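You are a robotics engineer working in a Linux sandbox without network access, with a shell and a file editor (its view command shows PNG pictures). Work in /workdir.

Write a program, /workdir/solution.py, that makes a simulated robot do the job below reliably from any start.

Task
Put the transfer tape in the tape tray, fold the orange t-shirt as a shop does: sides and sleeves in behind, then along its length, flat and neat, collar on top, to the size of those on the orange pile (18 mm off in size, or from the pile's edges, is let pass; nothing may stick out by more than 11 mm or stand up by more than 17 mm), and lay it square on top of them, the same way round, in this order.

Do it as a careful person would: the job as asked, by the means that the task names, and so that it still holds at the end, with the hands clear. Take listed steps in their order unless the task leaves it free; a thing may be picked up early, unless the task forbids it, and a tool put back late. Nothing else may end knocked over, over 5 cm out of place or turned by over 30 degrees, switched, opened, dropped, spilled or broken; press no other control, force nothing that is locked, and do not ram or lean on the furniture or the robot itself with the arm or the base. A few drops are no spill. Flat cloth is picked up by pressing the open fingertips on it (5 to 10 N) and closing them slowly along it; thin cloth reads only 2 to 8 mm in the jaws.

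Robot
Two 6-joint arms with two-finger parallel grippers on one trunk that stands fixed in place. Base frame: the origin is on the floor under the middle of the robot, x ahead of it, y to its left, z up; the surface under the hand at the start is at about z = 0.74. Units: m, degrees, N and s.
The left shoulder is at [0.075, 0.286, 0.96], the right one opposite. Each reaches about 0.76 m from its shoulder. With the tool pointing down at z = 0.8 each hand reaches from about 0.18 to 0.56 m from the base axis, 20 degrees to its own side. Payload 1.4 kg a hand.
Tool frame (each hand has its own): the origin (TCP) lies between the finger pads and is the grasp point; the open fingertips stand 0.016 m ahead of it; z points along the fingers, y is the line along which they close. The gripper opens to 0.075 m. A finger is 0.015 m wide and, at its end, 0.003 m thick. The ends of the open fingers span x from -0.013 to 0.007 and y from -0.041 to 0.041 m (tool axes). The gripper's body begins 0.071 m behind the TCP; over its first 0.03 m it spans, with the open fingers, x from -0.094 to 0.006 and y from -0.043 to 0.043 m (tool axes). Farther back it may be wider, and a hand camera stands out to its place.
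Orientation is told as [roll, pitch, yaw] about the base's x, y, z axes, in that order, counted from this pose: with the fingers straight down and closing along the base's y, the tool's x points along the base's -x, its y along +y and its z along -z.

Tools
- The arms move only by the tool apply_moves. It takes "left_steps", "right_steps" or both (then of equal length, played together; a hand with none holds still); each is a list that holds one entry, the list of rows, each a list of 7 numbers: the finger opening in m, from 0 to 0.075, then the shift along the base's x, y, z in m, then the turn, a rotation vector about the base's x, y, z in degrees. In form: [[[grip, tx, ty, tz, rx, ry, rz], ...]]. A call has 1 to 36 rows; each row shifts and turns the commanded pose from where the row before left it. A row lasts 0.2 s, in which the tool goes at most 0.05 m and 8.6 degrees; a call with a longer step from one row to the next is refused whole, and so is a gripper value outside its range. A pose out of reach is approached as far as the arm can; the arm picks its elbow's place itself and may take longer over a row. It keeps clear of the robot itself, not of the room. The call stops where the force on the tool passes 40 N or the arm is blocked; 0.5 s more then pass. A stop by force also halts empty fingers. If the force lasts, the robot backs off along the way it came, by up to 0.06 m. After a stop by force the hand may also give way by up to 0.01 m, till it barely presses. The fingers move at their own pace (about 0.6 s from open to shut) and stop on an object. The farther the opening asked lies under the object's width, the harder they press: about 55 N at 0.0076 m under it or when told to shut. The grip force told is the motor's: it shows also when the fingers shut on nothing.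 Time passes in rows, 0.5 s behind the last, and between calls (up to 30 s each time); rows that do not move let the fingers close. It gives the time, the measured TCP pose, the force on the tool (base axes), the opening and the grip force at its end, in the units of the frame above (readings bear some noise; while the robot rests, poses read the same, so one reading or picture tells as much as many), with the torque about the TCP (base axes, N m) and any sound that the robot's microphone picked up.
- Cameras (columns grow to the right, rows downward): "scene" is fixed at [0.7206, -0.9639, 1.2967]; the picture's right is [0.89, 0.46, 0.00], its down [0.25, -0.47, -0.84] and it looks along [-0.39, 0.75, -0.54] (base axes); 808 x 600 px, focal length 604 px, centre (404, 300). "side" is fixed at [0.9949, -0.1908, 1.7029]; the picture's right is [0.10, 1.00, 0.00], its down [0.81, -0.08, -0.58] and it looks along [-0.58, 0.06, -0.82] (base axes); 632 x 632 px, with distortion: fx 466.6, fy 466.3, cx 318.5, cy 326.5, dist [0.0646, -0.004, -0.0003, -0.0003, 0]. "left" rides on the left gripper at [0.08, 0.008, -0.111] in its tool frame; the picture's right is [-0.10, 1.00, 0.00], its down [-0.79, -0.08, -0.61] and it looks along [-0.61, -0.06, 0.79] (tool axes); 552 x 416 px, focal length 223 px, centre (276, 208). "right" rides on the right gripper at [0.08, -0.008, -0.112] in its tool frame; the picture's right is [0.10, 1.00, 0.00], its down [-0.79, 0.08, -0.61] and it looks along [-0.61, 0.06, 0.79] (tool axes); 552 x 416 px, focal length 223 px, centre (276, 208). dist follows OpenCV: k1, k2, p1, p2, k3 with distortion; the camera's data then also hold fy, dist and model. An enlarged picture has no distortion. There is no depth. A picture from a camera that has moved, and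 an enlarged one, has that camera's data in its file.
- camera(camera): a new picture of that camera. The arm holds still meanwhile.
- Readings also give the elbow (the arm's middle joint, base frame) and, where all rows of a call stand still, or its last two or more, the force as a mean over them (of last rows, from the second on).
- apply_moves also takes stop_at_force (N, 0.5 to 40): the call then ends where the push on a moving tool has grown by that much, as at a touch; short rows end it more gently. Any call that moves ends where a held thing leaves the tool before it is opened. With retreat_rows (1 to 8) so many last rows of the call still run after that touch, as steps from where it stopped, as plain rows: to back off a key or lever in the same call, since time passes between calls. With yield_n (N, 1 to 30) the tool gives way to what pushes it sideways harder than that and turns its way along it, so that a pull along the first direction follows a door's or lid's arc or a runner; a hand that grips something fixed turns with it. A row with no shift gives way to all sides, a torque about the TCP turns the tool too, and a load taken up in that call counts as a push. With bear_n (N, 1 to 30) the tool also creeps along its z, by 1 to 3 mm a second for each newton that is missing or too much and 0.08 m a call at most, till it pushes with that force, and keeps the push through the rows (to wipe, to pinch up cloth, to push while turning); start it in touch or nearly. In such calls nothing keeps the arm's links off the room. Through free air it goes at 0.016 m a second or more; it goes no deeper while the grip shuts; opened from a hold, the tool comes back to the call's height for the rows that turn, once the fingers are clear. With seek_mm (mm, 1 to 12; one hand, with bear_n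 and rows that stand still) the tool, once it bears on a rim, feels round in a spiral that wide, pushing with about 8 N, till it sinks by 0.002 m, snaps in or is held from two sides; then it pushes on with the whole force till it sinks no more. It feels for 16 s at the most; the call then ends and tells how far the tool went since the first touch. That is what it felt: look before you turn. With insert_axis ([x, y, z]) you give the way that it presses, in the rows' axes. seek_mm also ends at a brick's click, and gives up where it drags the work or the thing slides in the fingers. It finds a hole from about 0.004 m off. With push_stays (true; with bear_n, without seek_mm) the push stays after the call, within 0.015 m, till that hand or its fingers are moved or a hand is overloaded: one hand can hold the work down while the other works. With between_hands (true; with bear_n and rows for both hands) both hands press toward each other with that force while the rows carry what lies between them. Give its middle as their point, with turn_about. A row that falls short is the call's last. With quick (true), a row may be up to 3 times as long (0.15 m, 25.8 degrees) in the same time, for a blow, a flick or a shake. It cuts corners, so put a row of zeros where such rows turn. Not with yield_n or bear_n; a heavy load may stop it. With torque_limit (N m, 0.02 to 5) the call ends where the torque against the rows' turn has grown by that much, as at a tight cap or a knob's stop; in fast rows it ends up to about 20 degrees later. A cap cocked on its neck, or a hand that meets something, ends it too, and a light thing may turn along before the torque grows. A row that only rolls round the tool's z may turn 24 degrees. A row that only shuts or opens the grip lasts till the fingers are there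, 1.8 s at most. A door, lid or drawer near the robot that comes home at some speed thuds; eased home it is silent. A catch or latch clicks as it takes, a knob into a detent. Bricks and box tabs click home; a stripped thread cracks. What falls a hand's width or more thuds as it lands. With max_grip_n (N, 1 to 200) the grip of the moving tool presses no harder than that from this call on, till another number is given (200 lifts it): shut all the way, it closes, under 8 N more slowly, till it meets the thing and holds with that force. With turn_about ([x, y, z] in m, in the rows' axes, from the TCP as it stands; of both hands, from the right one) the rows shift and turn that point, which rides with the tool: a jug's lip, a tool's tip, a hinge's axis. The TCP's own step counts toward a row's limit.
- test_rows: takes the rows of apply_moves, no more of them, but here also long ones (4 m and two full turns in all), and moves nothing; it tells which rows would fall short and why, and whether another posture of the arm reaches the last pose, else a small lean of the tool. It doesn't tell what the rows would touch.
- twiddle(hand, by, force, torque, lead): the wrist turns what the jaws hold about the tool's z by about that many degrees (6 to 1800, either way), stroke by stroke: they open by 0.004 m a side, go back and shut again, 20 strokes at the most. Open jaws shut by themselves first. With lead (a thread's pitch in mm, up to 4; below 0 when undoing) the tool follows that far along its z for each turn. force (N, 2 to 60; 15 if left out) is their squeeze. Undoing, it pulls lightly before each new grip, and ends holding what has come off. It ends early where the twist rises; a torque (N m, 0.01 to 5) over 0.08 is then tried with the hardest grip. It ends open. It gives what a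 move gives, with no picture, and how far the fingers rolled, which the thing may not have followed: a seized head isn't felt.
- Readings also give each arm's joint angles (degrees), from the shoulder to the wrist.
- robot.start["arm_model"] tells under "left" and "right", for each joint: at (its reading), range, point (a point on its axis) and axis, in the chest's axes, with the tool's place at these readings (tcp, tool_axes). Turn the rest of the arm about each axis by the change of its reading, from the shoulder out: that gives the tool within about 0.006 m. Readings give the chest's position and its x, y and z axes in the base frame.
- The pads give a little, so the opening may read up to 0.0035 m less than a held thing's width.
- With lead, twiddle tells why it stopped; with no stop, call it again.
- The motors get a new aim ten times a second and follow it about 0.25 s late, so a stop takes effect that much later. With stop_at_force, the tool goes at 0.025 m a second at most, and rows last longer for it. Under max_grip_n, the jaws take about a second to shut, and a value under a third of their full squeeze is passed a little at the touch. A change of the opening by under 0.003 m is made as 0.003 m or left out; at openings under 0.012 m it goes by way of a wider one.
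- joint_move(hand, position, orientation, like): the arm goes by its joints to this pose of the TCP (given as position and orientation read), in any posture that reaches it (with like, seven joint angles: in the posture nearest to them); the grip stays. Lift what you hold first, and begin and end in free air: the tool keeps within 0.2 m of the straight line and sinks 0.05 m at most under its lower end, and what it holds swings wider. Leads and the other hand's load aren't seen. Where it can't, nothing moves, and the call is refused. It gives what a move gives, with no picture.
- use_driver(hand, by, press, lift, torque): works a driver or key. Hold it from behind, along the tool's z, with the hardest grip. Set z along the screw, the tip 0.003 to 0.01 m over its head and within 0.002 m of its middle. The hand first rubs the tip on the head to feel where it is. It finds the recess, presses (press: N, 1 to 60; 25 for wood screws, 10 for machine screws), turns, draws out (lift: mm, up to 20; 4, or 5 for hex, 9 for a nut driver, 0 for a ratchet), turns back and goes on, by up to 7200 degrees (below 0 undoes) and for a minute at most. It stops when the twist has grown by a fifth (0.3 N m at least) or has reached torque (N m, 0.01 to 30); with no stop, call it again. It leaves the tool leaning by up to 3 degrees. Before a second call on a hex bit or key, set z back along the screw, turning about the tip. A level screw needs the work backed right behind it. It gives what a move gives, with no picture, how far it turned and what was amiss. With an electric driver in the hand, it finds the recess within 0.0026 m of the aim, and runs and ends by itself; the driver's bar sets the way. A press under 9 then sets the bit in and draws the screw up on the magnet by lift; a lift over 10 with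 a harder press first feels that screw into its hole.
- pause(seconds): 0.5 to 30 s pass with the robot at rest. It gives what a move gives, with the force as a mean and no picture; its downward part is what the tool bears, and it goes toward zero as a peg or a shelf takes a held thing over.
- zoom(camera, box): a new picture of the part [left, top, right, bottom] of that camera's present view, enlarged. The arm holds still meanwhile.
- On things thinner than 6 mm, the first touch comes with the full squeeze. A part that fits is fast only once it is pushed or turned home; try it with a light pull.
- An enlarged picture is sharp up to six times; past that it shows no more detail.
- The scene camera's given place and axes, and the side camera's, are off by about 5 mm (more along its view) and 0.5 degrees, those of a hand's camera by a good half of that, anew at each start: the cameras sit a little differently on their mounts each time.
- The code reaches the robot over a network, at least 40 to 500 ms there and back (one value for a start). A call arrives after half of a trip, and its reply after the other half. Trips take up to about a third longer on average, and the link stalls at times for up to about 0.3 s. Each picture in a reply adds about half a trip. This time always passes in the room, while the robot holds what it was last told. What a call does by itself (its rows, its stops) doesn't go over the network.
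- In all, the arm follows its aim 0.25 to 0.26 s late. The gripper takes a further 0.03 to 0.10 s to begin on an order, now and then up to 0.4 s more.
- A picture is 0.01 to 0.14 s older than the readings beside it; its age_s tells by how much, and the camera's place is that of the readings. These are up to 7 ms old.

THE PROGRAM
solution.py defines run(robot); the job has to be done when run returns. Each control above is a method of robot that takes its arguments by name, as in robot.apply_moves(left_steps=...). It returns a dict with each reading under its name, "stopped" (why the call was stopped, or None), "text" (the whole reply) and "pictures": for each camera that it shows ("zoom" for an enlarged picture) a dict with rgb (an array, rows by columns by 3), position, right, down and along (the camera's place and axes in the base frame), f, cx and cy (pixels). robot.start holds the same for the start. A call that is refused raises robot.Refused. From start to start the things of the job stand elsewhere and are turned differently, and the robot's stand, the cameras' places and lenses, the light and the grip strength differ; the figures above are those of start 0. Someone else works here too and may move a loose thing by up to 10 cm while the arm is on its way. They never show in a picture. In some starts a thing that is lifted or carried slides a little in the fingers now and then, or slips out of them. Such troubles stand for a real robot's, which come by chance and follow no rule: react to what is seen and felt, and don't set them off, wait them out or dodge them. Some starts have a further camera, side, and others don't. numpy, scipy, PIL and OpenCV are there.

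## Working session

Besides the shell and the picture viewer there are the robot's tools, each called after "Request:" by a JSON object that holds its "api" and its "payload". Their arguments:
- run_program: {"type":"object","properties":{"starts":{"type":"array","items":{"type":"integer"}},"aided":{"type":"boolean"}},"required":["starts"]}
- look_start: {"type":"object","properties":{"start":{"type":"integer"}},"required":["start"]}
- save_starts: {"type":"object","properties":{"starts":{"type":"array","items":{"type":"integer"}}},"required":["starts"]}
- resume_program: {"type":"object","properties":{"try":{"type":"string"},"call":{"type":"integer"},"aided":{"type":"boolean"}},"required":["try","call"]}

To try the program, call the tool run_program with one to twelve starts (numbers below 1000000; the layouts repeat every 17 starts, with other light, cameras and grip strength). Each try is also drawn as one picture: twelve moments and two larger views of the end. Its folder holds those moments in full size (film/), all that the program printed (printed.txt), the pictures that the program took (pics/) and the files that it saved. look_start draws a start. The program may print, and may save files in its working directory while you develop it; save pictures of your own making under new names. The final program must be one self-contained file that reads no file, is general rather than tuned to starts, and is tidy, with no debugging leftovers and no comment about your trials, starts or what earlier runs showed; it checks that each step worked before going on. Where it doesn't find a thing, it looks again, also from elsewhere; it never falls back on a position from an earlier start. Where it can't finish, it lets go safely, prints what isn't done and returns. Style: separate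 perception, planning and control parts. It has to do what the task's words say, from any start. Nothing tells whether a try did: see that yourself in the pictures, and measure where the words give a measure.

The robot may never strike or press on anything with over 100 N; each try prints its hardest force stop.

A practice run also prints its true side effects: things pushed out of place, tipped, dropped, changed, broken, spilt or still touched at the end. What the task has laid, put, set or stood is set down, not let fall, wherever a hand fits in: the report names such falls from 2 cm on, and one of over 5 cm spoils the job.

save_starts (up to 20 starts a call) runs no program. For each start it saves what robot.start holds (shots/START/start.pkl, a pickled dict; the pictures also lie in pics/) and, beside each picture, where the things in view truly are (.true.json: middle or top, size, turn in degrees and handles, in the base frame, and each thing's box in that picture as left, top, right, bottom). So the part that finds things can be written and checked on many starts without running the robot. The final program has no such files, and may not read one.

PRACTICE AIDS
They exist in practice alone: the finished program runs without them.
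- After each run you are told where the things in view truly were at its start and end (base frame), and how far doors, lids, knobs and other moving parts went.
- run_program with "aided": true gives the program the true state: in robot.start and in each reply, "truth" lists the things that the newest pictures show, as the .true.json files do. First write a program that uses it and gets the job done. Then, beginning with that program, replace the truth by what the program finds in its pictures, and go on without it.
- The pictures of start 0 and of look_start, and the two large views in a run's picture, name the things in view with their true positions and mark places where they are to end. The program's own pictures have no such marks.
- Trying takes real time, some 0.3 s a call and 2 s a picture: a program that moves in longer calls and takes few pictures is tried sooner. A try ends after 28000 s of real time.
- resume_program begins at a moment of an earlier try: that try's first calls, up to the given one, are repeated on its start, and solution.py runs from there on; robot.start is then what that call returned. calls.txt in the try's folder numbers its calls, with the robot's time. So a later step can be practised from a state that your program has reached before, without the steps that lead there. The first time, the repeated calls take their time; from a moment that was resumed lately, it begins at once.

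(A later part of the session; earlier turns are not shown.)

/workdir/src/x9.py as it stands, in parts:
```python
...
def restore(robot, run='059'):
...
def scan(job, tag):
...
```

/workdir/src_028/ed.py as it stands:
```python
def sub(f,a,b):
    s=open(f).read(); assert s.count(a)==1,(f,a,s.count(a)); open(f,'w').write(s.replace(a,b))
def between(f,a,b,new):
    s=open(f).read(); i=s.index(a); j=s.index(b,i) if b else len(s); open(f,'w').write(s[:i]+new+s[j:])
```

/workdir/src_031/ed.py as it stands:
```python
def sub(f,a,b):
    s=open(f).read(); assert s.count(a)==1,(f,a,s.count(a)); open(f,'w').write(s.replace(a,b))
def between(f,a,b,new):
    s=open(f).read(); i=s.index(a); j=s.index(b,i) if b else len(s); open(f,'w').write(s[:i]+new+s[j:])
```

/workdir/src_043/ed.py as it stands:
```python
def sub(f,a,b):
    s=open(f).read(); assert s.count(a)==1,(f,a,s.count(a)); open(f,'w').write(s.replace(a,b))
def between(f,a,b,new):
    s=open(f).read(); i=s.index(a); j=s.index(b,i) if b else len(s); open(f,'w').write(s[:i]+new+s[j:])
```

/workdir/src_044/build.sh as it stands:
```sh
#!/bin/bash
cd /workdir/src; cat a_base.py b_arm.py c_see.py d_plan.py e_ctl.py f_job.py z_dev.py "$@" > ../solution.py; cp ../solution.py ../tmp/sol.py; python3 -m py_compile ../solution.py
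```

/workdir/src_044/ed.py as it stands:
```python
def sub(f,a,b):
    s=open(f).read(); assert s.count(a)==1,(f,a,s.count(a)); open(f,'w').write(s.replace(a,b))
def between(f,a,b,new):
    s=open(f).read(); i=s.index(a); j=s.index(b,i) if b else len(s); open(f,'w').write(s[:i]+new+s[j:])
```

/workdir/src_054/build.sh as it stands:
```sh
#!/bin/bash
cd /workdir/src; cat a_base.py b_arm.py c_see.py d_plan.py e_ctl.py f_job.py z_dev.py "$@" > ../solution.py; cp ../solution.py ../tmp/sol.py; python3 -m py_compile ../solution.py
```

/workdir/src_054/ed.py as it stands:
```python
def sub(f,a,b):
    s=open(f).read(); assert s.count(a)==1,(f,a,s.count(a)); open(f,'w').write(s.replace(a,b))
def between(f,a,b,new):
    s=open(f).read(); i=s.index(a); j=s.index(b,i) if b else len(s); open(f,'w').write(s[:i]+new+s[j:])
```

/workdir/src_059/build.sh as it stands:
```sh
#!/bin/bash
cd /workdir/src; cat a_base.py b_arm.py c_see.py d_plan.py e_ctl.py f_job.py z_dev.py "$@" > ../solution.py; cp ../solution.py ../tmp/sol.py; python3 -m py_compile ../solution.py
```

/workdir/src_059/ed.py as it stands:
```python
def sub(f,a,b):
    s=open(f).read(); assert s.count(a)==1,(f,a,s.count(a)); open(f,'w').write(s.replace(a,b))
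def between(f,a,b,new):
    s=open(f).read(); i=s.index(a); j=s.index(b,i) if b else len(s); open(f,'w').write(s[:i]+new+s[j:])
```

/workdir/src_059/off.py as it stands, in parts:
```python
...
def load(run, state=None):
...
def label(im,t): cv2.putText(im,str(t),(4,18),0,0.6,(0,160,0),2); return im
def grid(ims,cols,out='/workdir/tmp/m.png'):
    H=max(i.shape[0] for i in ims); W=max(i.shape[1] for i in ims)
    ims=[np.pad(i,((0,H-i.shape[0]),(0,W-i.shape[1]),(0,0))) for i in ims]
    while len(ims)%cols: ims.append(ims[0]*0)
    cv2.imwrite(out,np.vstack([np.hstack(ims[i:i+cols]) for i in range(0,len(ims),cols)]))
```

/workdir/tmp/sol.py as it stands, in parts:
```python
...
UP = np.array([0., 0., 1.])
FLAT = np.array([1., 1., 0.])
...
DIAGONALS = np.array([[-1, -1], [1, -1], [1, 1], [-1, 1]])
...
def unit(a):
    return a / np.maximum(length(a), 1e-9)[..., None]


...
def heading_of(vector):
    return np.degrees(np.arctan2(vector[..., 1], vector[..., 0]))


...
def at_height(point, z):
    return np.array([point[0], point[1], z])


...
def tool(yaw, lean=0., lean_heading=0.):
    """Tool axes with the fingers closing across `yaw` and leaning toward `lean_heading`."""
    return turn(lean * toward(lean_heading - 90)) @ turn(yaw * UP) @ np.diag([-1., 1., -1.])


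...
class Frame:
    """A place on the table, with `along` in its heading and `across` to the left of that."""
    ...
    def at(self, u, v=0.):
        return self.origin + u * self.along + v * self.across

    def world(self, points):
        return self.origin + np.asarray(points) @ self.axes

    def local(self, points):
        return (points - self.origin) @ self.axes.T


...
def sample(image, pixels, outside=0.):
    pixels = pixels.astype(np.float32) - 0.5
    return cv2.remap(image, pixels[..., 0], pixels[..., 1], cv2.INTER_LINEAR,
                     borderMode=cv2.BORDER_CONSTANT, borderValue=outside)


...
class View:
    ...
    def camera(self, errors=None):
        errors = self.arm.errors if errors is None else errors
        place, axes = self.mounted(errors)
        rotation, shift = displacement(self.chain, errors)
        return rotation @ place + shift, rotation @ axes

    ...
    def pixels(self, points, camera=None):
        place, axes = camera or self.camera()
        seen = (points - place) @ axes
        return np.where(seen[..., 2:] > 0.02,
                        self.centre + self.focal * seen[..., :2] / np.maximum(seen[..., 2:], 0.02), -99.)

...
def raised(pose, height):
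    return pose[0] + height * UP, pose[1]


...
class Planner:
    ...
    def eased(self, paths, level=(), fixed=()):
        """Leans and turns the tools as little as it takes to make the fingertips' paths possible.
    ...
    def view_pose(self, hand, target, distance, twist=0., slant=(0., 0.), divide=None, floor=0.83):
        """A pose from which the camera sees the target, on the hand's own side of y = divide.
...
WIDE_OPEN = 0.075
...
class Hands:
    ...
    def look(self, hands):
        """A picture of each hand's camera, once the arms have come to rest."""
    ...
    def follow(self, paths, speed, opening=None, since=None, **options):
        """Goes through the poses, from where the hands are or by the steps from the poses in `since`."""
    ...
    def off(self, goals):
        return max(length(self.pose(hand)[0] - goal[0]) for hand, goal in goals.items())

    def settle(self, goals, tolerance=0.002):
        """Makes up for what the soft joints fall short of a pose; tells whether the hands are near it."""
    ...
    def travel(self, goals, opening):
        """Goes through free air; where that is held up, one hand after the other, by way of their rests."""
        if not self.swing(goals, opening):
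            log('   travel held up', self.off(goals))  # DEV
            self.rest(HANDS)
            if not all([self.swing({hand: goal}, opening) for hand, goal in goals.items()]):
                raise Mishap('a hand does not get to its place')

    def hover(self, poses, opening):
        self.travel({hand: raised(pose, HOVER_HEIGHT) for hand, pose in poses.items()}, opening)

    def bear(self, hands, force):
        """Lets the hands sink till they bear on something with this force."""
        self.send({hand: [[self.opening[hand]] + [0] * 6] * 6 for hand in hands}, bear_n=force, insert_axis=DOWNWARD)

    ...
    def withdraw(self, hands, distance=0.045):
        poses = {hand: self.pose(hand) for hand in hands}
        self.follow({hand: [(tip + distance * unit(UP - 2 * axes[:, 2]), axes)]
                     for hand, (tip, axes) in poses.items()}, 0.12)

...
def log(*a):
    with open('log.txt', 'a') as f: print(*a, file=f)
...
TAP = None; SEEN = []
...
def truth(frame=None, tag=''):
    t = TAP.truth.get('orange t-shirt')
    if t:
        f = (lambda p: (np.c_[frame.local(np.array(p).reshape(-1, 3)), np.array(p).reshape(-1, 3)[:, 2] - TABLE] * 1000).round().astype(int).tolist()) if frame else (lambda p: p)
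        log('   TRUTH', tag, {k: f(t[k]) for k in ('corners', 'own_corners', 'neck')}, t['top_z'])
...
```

```bash
cd /workdir; cat > tmp/st.py <<'EOF'
import sys,glob,pickle,cv2,numpy as np
sys.path.insert(0,'/workdir/src')
from off import grid,label,Frame,sample,turn
from scipy.optimize import minimize
def heights(f,cell=0.0004):
    pics,o,hd,T=pickle.load(open(f,'rb')); F=Frame(o,hd)
    G=np.dstack(np.meshgrid(np.arange(-0.15,0.15,cell),np.arange(0.135,-0.135,-cell))); P=F.world(G)
    g=[]
    for z,c,A in pics:
        im=z['rgb'].astype(np.float32); l=np.log(im.sum(-1)+20); g.append((cv2.GaussianBlur(l,(0,0),0.8)-cv2.GaussianBlur(l,(0,0),6),im))
    def px(k,h,dx=(0,0)):
        z,c,A=pics[k]; Q=P.copy(); Q[...,2]=h; s=(Q-c)@A; return np.array([z['cx'],z['cy']])+z['f']*s[...,:2]/s[...,2:]+dx
    hs=np.arange(0.775,0.832,0.001); B=lambda a:cv2.GaussianBlur(a,(0,0),10)
    def sweep(ks,dxs):
        S=[]
        for h in hs:
            a=[sample(g[k][0],px(k,h,d)) for k,d in zip(ks,dxs)]; n=[x/np.sqrt(B(x*x)+1e-6) for x in a]
            S.append(np.mean([B(n[i]*n[i+1]) for i in range(len(n)-1)],0))
        return np.array(S)
    best={}
    for k in (0,2): best[k]=max(((0,d) for d in (-2,-1,0,1,2)),key=lambda d:sweep((k,1),(d,(0,0))).max(0)[150:-150,150:-150].mean())
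    S=sweep((0,1,2),(best[0],(0,0),best[2])); H=hs[S.argmax(0)]; C=S.max(0)
    rgb=sample(g[1][1],px(1,H)); return G,H,C,rgb,T,best
if __name__=='__main__':
    ims=[]
    for f in sys.argv[1:]:
        G,H,C,rgb,T,best=heights(f,0.0005); H=cv2.medianBlur(np.uint8(np.round(1000*(H-0.775))),15).astype(float)-6
        inside=(np.abs(G[...,0])<0.112)&(np.abs(G[...,1])<0.09); good=inside&(C>0.3)
        p=np.percentile(H[good],[5,50,90,99.5]); top=1000*(T['orange t-shirt']['top_z']-0.781)
        print(f,'good %.2f'%(good.sum()/inside.sum()),'p5/50/90/99.5',p,'true top %.0f'%top,best)
        col=cv2.applyColorMap(np.uint8(np.clip(H,0,45)*255/45),cv2.COLORMAP_TURBO); col[C<0.3]//=4
        ims+=[cv2.resize(label(np.uint8(rgb[:,:,::-1]).copy(),f.split('/')[-2][-3:]),None,fx=2/3,fy=2/3),cv2.resize(col,None,fx=2/3,fy=2/3)]
    grid(ims,4)
EOF
time python3 tmp/st.py runs/072_start431/scan_end.pkl
```

```text
runs/072_start431/scan_end.pkl good 0.95 p5/50/90/99.5 [ 3. 19. 37. 50.] true top 38 {0: (0, 0), 2: (0, 0)}
real	0m37.869s
user	0m29.631s
sys	0m6.516s
```

View /workdir/tmp/m.png

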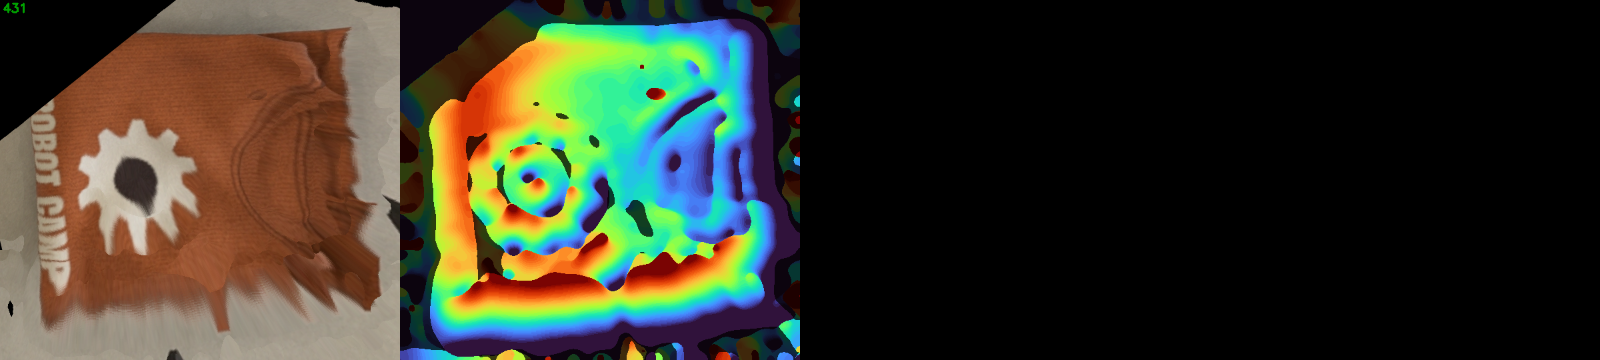

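```bash
cd /workdir; python3 - <<'EOF'
import sys; sys.path.insert(0,'src')
from ed import *
sub('tmp/st.py',"g.append((cv2.GaussianBlur(l,(0,0),0.8)-cv2.GaussianBlur(l,(0,0),6),im))","d=cv2.GaussianBlur(l,(0,0),0.7)-cv2.GaussianBlur(l,(0,0),2.2); g.append((d/np.sqrt(cv2.GaussianBlur(d*d,(0,0),2.5)+1e-5),im))")
sub('tmp/st.py',"for d in (-2,-1,0,1,2)","for d in (0,)")
sub('tmp/st.py',"n=[x/np.sqrt(B(x*x)+1e-6) for x in a]","n=a")
sub('tmp/st.py',"C>0.3","C>0.12"); sub('tmp/st.py',"C<0.3","C<0.12")
sub('tmp/st.py',"    grid(ims,4)","    if len(ims)==2: ims+=[cv2.resize(p[0]['rgb'][:,:,::-1],(400,360)) for p in pickle.load(open(f,'rb'))[0][::2]]; print([(p[0]['rgb'].shape,p[0]['f'],p[1]) for p in pickle.load(open(f,'rb'))[0]])\n    grid(ims,4)")
EOF
time python3 tmp/st.py runs/072_start431/scan_end.pkl
```

```text
runs/072_start431/scan_end.pkl good 0.97 p5/50/90/99.5 [ 6. 21. 35. 50.] true top 38 {0: (0, 0), 2: (0, 0)}
[((416, 552, 3), 391.3, array([ 0.2631, -0.5118,  1.0777])), ((416, 552, 3), 390.0, array([ 0.2892, -0.478 ,  1.0727])), ((416, 552, 3), 393.8, array([ 0.3163, -0.437 ,  1.0736]))]
real	0m10.354s
user	0m7.521s
sys	0m2.007s
```

View /workdir/tmp/m.png

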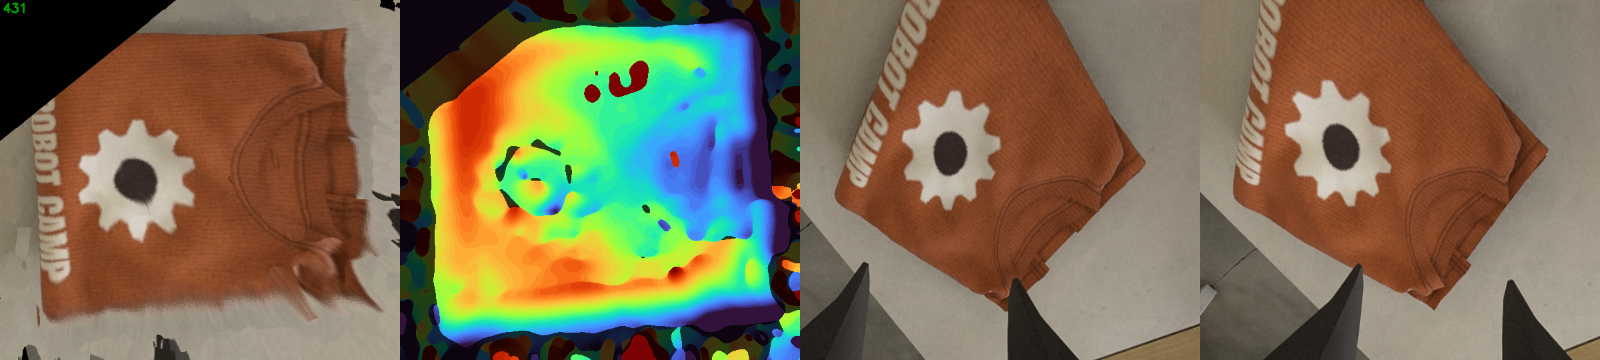

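```bash
cd /workdir/src; python3 - <<'EOF'
from ed import *
between('x9.py','def scan(job, tag):',None,'''def scan(job, tag):
    hands, F = job.hands, job.planner.pile.frame; out = []
    tip, axes = job.planner.view_pose('right', at_height(F.origin, 0.8), 0.33, 0, (0, 0), floor=0.9)
    side, ahead = axes[:, 1], unit(-axes[:, 0] * FLAT); tip = tip - 0.03 * ahead
    for k, d in enumerate((0.05 * side, 0 * side, -0.05 * ahead)):
        goal = (tip + d, axes)
        if k == 0: hands.travel({'right': goal}, WIDE_OPEN)
        else: hands.follow({'right': [goal]}, 0.1)
        v = hands.look(['right'])[0]; px = v.pixels(F.world(DIAGONALS * [0.125, 0.11]) + 0.06 * UP); lo, hi = np.maximum(px.min(0), 0), np.minimum(px.max(0), [552, 416])
        z = TAP.zoom(camera='right', box=[int(lo[0]), int(lo[1]), int(hi[0]), int(hi[1])])['pictures']['zoom']
        c, A = v.camera(); Az = A @ v.given_axes.T @ Rotation.from_matrix(np.c_[z['right'], z['down'], z['along']]).as_matrix()
        out.append((z, c, Az))
    pickle.dump((out, F.origin, F.heading, dict(TAP.truth)), open('scan_%s.pkl' % tag, 'wb'))
def top(job, tag):
    TAP.camera(camera='scene'); s = TAP.truth['orange t-shirt']; F = job.planner.pile.frame; c = F.local(np.array(s['corners'])); c = c[np.argsort(heading_of(c - c.mean(0)))]
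    print(tag, 'top %.0f mid %.0f' % (1000 * (s['top_z'] - 0.781), 1000 * (s['centre'][2] - 0.781)), (1000 * c).round().astype(int).tolist(), (1000 * F.local(np.array(s['neck']))).round().astype(int).tolist())
def pat(job, u, v, opening=0.06, force=6, yaw=0):
    hands, P = job.hands, job.planner; F = P.pile.frame
    pose = P.eased({'right': [(at_height(F.at(u, v), 0.795), tool(F.heading + yaw))] * 2}, level=[0, 1])['right'][0]
    if hands.off({'right': pose}) > 0.12: hands.hover({'right': pose}, opening)
    hands.settle({'right': raised(pose, 0.035)}, 0.004); hands.follow({'right': [pose]}, 0.06, opening); hands.bear(['right'], force); z = hands.pose('right')[0][2]; hands.withdraw(['right'], 0.045)
    top(job, 'pat %.0f %.0f z%.0f f%.1f' % (1000 * u, 1000 * v, 1000 * (z - 0.781), P.last[0]))
def main(robot):
    job = restore(robot); top(job, 'start')
    exec(open('/workdir/tmp/exp').read())
''')
EOF
./build.sh x9.py; cat > ../tmp/exp <<'EOF'
scan(job,'a')
for u,v in ((-0.085,0.05),(-0.085,-0.05),(-0.085,0),(-0.105,0.055),(-0.105,-0.055),(-0.06,0.055),(-0.06,-0.055),(-0.085,0.05)): pat(job,u,v)
scan(job,'b')
EOF
```

```text
(no output)
```

Request:
{"api": "resume_program", "payload": {"try": "059_start430", "call": 280, "aided": true}}

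```text
start 430: the program ran to its end; ended at 459 s after 71 calls; force stops 0; side effects: none; picture: runs/073_start430/film.png
truly, at the start (base frame, m): transfer tape middle [0.646, -0.335, 0.75], turned 9.0 degrees; tape tray top [0.5, 0.45, 0.744], turned -90.0 degrees; orange t-shirt middle [0.438, 0.077, 0.742], its own corners (two of the hem, then the upper outer ends) [[0.689, -0.117, 0.742], [0.706, 0.247, 0.743], [0.324, 0.357, 0.743], [0.298, -0.191, 0.743]], the middle of its top edge [0.214, 0.088, 0.742], 100% lying open; folded orange t-shirt middle [0.313, -0.408, 0.771], turned -77.0 degrees; folded orange t-shirt middle [0.315, -0.409, 0.75], turned -80.0 degrees; tape tray middle [0.5, 0.45, 0.754], turned -90.0 degrees
truly, at the end (base frame, m): transfer tape middle [0.498, 0.452, 0.754], turned 110.0 degrees; tape tray top [0.5, 0.45, 0.744], turned -90.0 degrees; orange t-shirt middle [0.295, -0.407, 0.793], its own corners (two of the hem, then the upper outer ends) [[0.419, -0.361, 0.789], [0.429, -0.413, 0.792], [0.269, -0.396, 0.786], [0.26, -0.426, 0.79]], the middle of its top edge [0.406, -0.387, 0.787], 28% lying open; tape tray middle [0.5, 0.45, 0.754], turned -90.0 degrees; folded orange t-shirt middle [0.312, -0.408, 0.771], turned -77.0 degrees; folded orange t-shirt middle [0.315, -0.409, 0.75], turned -80.0 degrees
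start top 38 mid 13 [[-116, -98], [115, -97], [121, 96], [-118, 100]] [98, -2]
pat -85 50 z6 f0.0 top 34 mid 12 [[-117, -97], [115, -97], [121, 96], [-120, 99]] [97, -1]
pat -85 -50 z8 f0.0 top 34 mid 12 [[-118, -98], [115, -97], [121, 96], [-120, 99]] [97, -1]
pat -85 0 z9 f0.0 top 32 mid 12 [[-118, -97], [115, -97], [121, 96], [-120, 99]] [97, -1]
pat -105 55 z4 f0.0 top 32 mid 12 [[-118, -97], [114, -97], [121, 96], [-120, 98]] [96, -1]
pat -105 -55 z7 f0.0 top 32 mid 12 [[-121, -95], [114, -97], [121, 96], [-120, 99]] [96, -1]
pat -60 55 z6 f0.0 top 31 mid 12 [[-121, -95], [114, -97], [121, 96], [-120, 99]] [96, -1]
pat -60 -55 z9 f0.0 top 31 mid 12 [[-121, -95], [114, -97], [121, 96], [-120, 99]] [96, -1]
pat -85 50 z6 f0.0 top 31 mid 12 [[-121, -95], [114, -97], [121, 96], [-120, 99]] [96, -1]
```

Request:
{"api": "resume_program", "payload": {"try": "059_start429", "call": 280, "aided": true}}

```text
start 429: the program ran to its end; ended at 459 s after 74 calls; force stops 0; side effects: none; picture: runs/074_start429/film.png
truly, at the start (base frame, m): transfer tape middle [0.505, -0.285, 0.75], turned -176.0 degrees; tape tray top [0.55, 0.35, 0.744], turned -90.0 degrees; orange t-shirt middle [0.415, -0.042, 0.742], its own corners (two of the hem, then the upper outer ends) [[0.678, -0.219, 0.742], [0.671, 0.145, 0.743], [0.283, 0.229, 0.743], [0.294, -0.319, 0.743]], the middle of its top edge [0.191, -0.047, 0.742], 100% lying open; tape tray middle [0.55, 0.35, 0.754], turned -90.0 degrees
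truly, at the end (base frame, m): transfer tape middle [0.549, 0.346, 0.754], turned -94.0 degrees; tape tray top [0.55, 0.35, 0.744], turned -90.0 degrees; orange t-shirt middle [0.337, -0.537, 0.792], its own corners (two of the hem, then the upper outer ends) [[0.467, -0.499, 0.798], [0.476, -0.565, 0.794], [0.313, -0.513, 0.793], [0.317, -0.566, 0.793]], the middle of its top edge [0.446, -0.543, 0.788], 29% lying open; folded orange t-shirt middle [0.359, -0.536, 0.771], turned -88.0 degrees; tape tray middle [0.55, 0.35, 0.754], turned -90.0 degrees; folded orange t-shirt middle [0.357, -0.544, 0.75], turned -91.0 degrees
start top 39 mid 12 [[-118, -107], [120, -95], [110, 107], [-115, 95]] [88, -11]
pat -85 50 z10 f0.0 top 34 mid 12 [[-118, -106], [120, -95], [110, 107], [-119, 93]] [87, -10]
pat -85 -50 z10 f0.0 top 32 mid 12 [[-121, -106], [120, -95], [110, 107], [-120, 93]] [87, -10]
pat -85 0 z10 f0.0 top 33 mid 12 [[-121, -105], [120, -95], [110, 107], [-120, 92]] [87, -10]
pat -105 55 z8 f0.0 top 32 mid 12 [[-121, -105], [120, -95], [110, 107], [-123, 91]] [87, -10]
pat -105 -55 z10 f0.0 top 32 mid 11 [[-124, -105], [120, -95], [110, 107], [-123, 91]] [87, -10]
pat -60 55 z9 f0.0 top 32 mid 11 [[-124, -105], [120, -95], [110, 107], [-122, 92]] [87, -10]
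pat -60 -55 z11 f0.0 top 32 mid 11 [[-124, -105], [120, -95], [110, 107], [-123, 92]] [87, -10]
pat -85 50 z9 f0.0 top 32 mid 11 [[-124, -105], [120, -95], [110, 107], [-122, 93]] [87, -10]
```

```bash
cd /workdir; python3 tmp/st.py runs/07[34]_*/scan_*.pkl
```

```text
runs/073_start430/scan_a.pkl good 1.00 p5/50/90/99.5 [ 8. 18. 28. 32.] true top 38 {0: (0, 0), 2: (0, 0)}
runs/073_start430/scan_b.pkl good 1.00 p5/50/90/99.5 [ 4. 14. 20. 25.] true top 31 {0: (0, 0), 2: (0, 0)}
runs/074_start429/scan_a.pkl good 1.00 p5/50/90/99.5 [12. 24. 36. 41.] true top 39 {0: (0, 0), 2: (0, 0)}
runs/074_start429/scan_b.pkl good 1.00 p5/50/90/99.5 [ 8. 16. 24. 37.] true top 32 {0: (0, 0), 2: (0, 0)}
```

View /workdir/tmp/m.png

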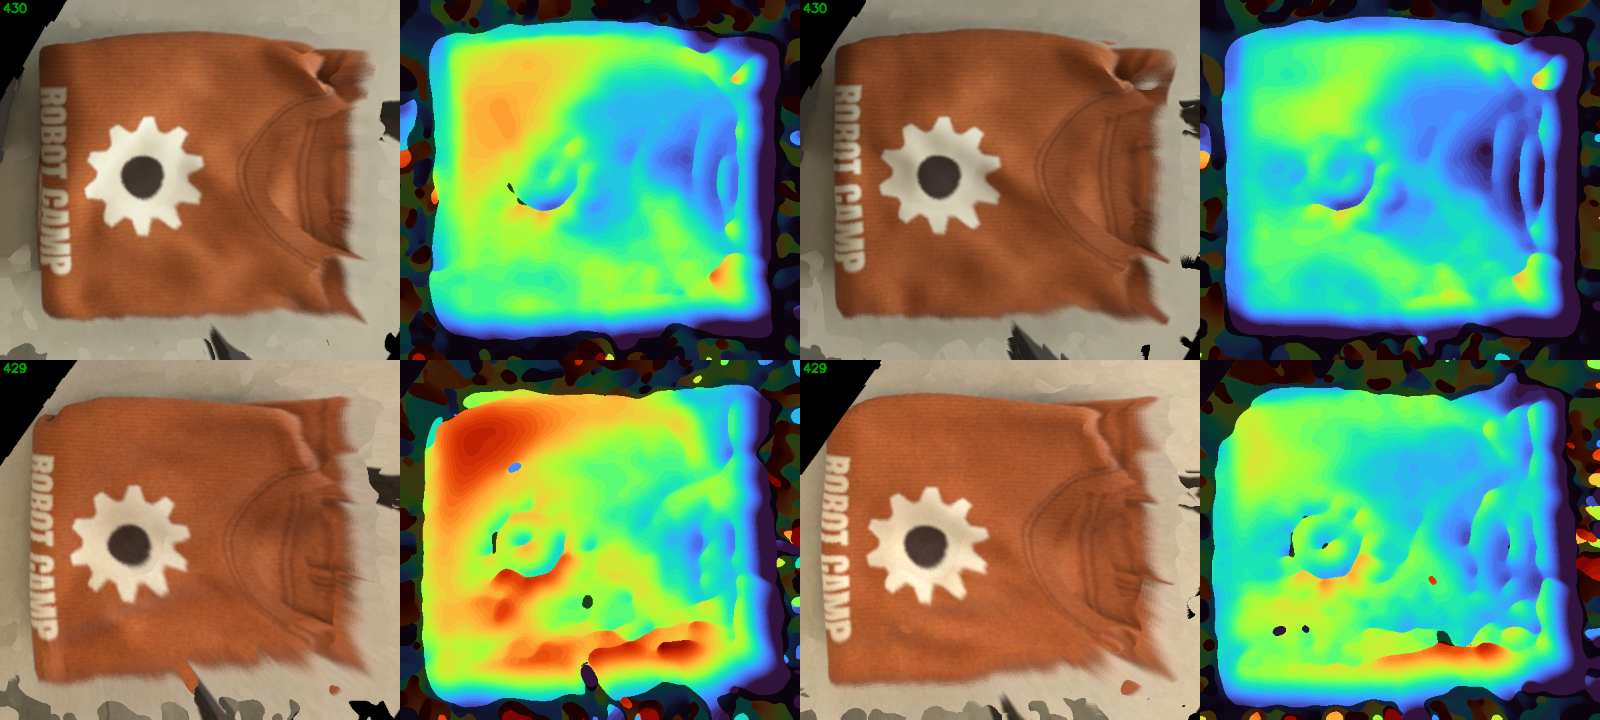

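```bash
cd /workdir/src; ls -la; wc -l *.py; cat final.sh build.sh; cat g_run.py; cat x1.py; cat x9.py
```

```text
total 172
drwxr-xr-x  2 agent agent  4096 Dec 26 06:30 .
drwxr-xr-x 17 agent agent  4096 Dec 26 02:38 ..
-rw-r--r--  1 agent agent  5003 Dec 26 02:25 a_base.py
-rw-r--r--  1 agent agent  4463 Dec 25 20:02 b_arm.py
-rwxr-xr-x  1 agent agent   191 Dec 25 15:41 build.sh
-rw-r--r--  1 agent agent 27191 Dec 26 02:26 c_see.py
-rw-r--r--  1 agent agent 22140 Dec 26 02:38 d_plan.py
-rw-r--r--  1 agent agent 12010 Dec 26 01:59 e_ctl.py
-rw-r--r--  1 agent agent   239 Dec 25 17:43 ed.py
-rw-r--r--  1 agent agent 18646 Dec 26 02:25 f_job.py
-rwxr-xr-x  1 agent agent   296 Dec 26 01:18 final.sh
-rw-r--r--  1 agent agent   897 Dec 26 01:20 g_run.py
-rw-r--r--  1 agent agent  2623 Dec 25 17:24 off.py
-rw-r--r--  1 agent agent   268 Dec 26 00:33 x1.py
-rw-r--r--  1 agent agent  2537 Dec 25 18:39 x2.py
-rw-r--r--  1 agent agent  2231 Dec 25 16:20 x3.py
-rw-r--r--  1 agent agent   944 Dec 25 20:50 x4.py
-rw-r--r--  1 agent agent  2560 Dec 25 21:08 x5.py
-rw-r--r--  1 agent agent  1172 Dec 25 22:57 x6.py
-rw-r--r--  1 agent agent  1731 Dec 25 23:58 x7.py
-rw-r--r--  1 agent agent  2117 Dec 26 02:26 x8.py
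-rw-r--r--  1 agent agent  3616 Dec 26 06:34 x9.py
-rw-r--r--  1 agent agent  7799 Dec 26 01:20 z_dev.py
   148 a_base.py
    85 b_arm.py
   515 c_see.py
   363 d_plan.py
   227 e_ctl.py
     4 ed.py
   350 f_job.py
    21 g_run.py
    46 off.py
     5 x1.py
    29 x2.py
    30 x3.py
    12 x4.py
    26 x5.py
    14 x6.py
    20 x7.py
    28 x8.py
    48 x9.py
   113 z_dev.py
  2084 total
#!/bin/bash
cd /workdir/src; cat a_base.py b_arm.py c_see.py d_plan.py e_ctl.py f_job.py g_run.py | grep -v '# DEV$' > ../tmp/final.py
python3 -m py_compile ../tmp/final.py && awk 'length > 120 {print FILENAME": "FNR": "length}' ../tmp/final.py
[ "$1" = go ] && cp ../tmp/final.py ../solution.py
#!/bin/bash
cd /workdir/src; cat a_base.py b_arm.py c_see.py d_plan.py e_ctl.py f_job.py z_dev.py "$@" > ../solution.py; cp ../solution.py ../tmp/sol.py; python3 -m py_compile ../solution.py
def run(robot):
    job = Job(robot)
    steps = {'find the things': job.survey,
             'put the tape in its tray': job.put_tape_away,
             'fold the first side in': job.fold_first_side,
             'fold the second side in': job.fold_second_side,
             'fold the shirt along its length': job.fold_in_half,
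             'lay it on the pile': job.lay_on_pile,
             'square it on the pile': job.square_on_pile}
    try:
        for name, step in list(steps.items()):
            step()
            print(f'Done: {name}.')
            del steps[name]
    except Exception as trouble:  # Whatever it is, the hands still have to let go.
        print(f'Stopped: {trouble}. Not done: {"; ".join(steps)}.')
    try:
        job.hands.let_go()
        job.hands.rest(HANDS)
    except robot.Refused as refusal:
        print(f'The hands could not be moved clear: {refusal}')
def main(robot):
    job = begin(robot); hands = job.hands
    for step in ('survey', 'put_tape_away', 'fold_first_side', 'fold_second_side', 'fold_in_half','lay_on_pile','square_on_pile'):
        getattr(job, step)(); checkpoint(job, step)
    job.hands.rest(HANDS)
import json, glob
def restore(robot, run='059'):
    job = begin(robot); hands = job.hands
    path = '/workdir/tmp/cal_%d.pkl' % which(); hands.reply = TAP.pause(seconds=0.5)
    if not os.path.exists(path):
        mount = {}
        for h in HANDS:
            p = _picture(hands, h); tip, A = hands.reading(h)
            mount[h] = ((np.array(p['position']) - tip) @ A, A.T @ Rotation.from_matrix(np.c_[p['right'], p['down'], p['along']]).as_matrix())
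        views = {}
        for h in HANDS:
            views[h] = []
            for f in [f for f in sorted(glob.glob('/workdir/runs/%s_start%d/pics/*_%s.png' % (run, which(), h))) if '/000_' not in f][:9]:
                p = json.load(open(f[:-4] + '.json')); p['rgb'] = cv2.imread(f)[:, :, ::-1]
                A = Rotation.from_matrix(np.c_[p['right'], p['down'], p['along']]).as_matrix() @ mount[h][1].T
                views[h].append(View(p, hands.arms[h], (np.array(p['position']) - A @ mount[h][0], A), 0.075))
        shirt = match_shape(cloth_map(views['left'][:2] + views['right'][:2], CLOTH), SHIRT, range(-180, 180, 4))[0]
        shirt, mis = calibrate(views, shirt); log('misfit', np.round(mis, 1))
        pickle.dump({h: a.errors for h, a in hands.arms.items()}, open(path, 'wb'))
    for h, e in pickle.load(open(path, 'rb')).items(): hands.arms[h].errors = e
    TAP.camera(camera='scene'); t = TAP.truth['folded orange t-shirt']
    job.planner.pile = Box(Frame(t['centre'], t['yaw'] + 90), 0.244, 0.215, 0.781)
    return job
def scan(job, tag):
    hands, F = job.hands, job.planner.pile.frame; out = []
    tip, axes = job.planner.view_pose('right', at_height(F.origin, 0.8), 0.33, 0, (0, 0), floor=0.9)
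    side, ahead = axes[:, 1], unit(-axes[:, 0] * FLAT); tip = tip - 0.03 * ahead
    for k, d in enumerate((0.05 * side, 0 * side, -0.05 * ahead)):
        goal = (tip + d, axes)
        if k == 0: hands.travel({'right': goal}, WIDE_OPEN)
        else: hands.follow({'right': [goal]}, 0.1)
        v = hands.look(['right'])[0]; px = v.pixels(F.world(DIAGONALS * [0.125, 0.11]) + 0.06 * UP); lo, hi = np.maximum(px.min(0), 0), np.minimum(px.max(0), [552, 416])
        z = TAP.zoom(camera='right', box=[int(lo[0]), int(lo[1]), int(hi[0]), int(hi[1])])['pictures']['zoom']
        c, A = v.camera(); Az = A @ v.given_axes.T @ Rotation.from_matrix(np.c_[z['right'], z['down'], z['along']]).as_matrix()
        out.append((z, c, Az))
    pickle.dump((out, F.origin, F.heading, dict(TAP.truth)), open('scan_%s.pkl' % tag, 'wb'))
def top(job, tag):
    TAP.camera(camera='scene'); s = TAP.truth['orange t-shirt']; F = job.planner.pile.frame; c = F.local(np.array(s['corners'])); c = c[np.argsort(heading_of(c - c.mean(0)))]
    print(tag, 'top %.0f mid %.0f' % (1000 * (s['top_z'] - 0.781), 1000 * (s['centre'][2] - 0.781)), (1000 * c).round().astype(int).tolist(), (1000 * F.local(np.array(s['neck']))).round().astype(int).tolist())
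def pat(job, u, v, opening=0.06, force=6, yaw=0):
    hands, P = job.hands, job.planner; F = P.pile.frame
    pose = P.eased({'right': [(at_height(F.at(u, v), 0.795), tool(F.heading + yaw))] * 2}, level=[0, 1])['right'][0]
    if hands.off({'right': pose}) > 0.12: hands.hover({'right': pose}, opening)
    hands.settle({'right': raised(pose, 0.035)}, 0.004); hands.follow({'right': [pose]}, 0.06, opening); hands.bear(['right'], force); z = hands.pose('right')[0][2]; hands.withdraw(['right'], 0.045)
    top(job, 'pat %.0f %.0f z%.0f f%.1f' % (1000 * u, 1000 * v, 1000 * (z - 0.781), P.last[0]))
def main(robot):
    job = restore(robot); top(job, 'start')
    exec(open('/workdir/tmp/exp').read())
```

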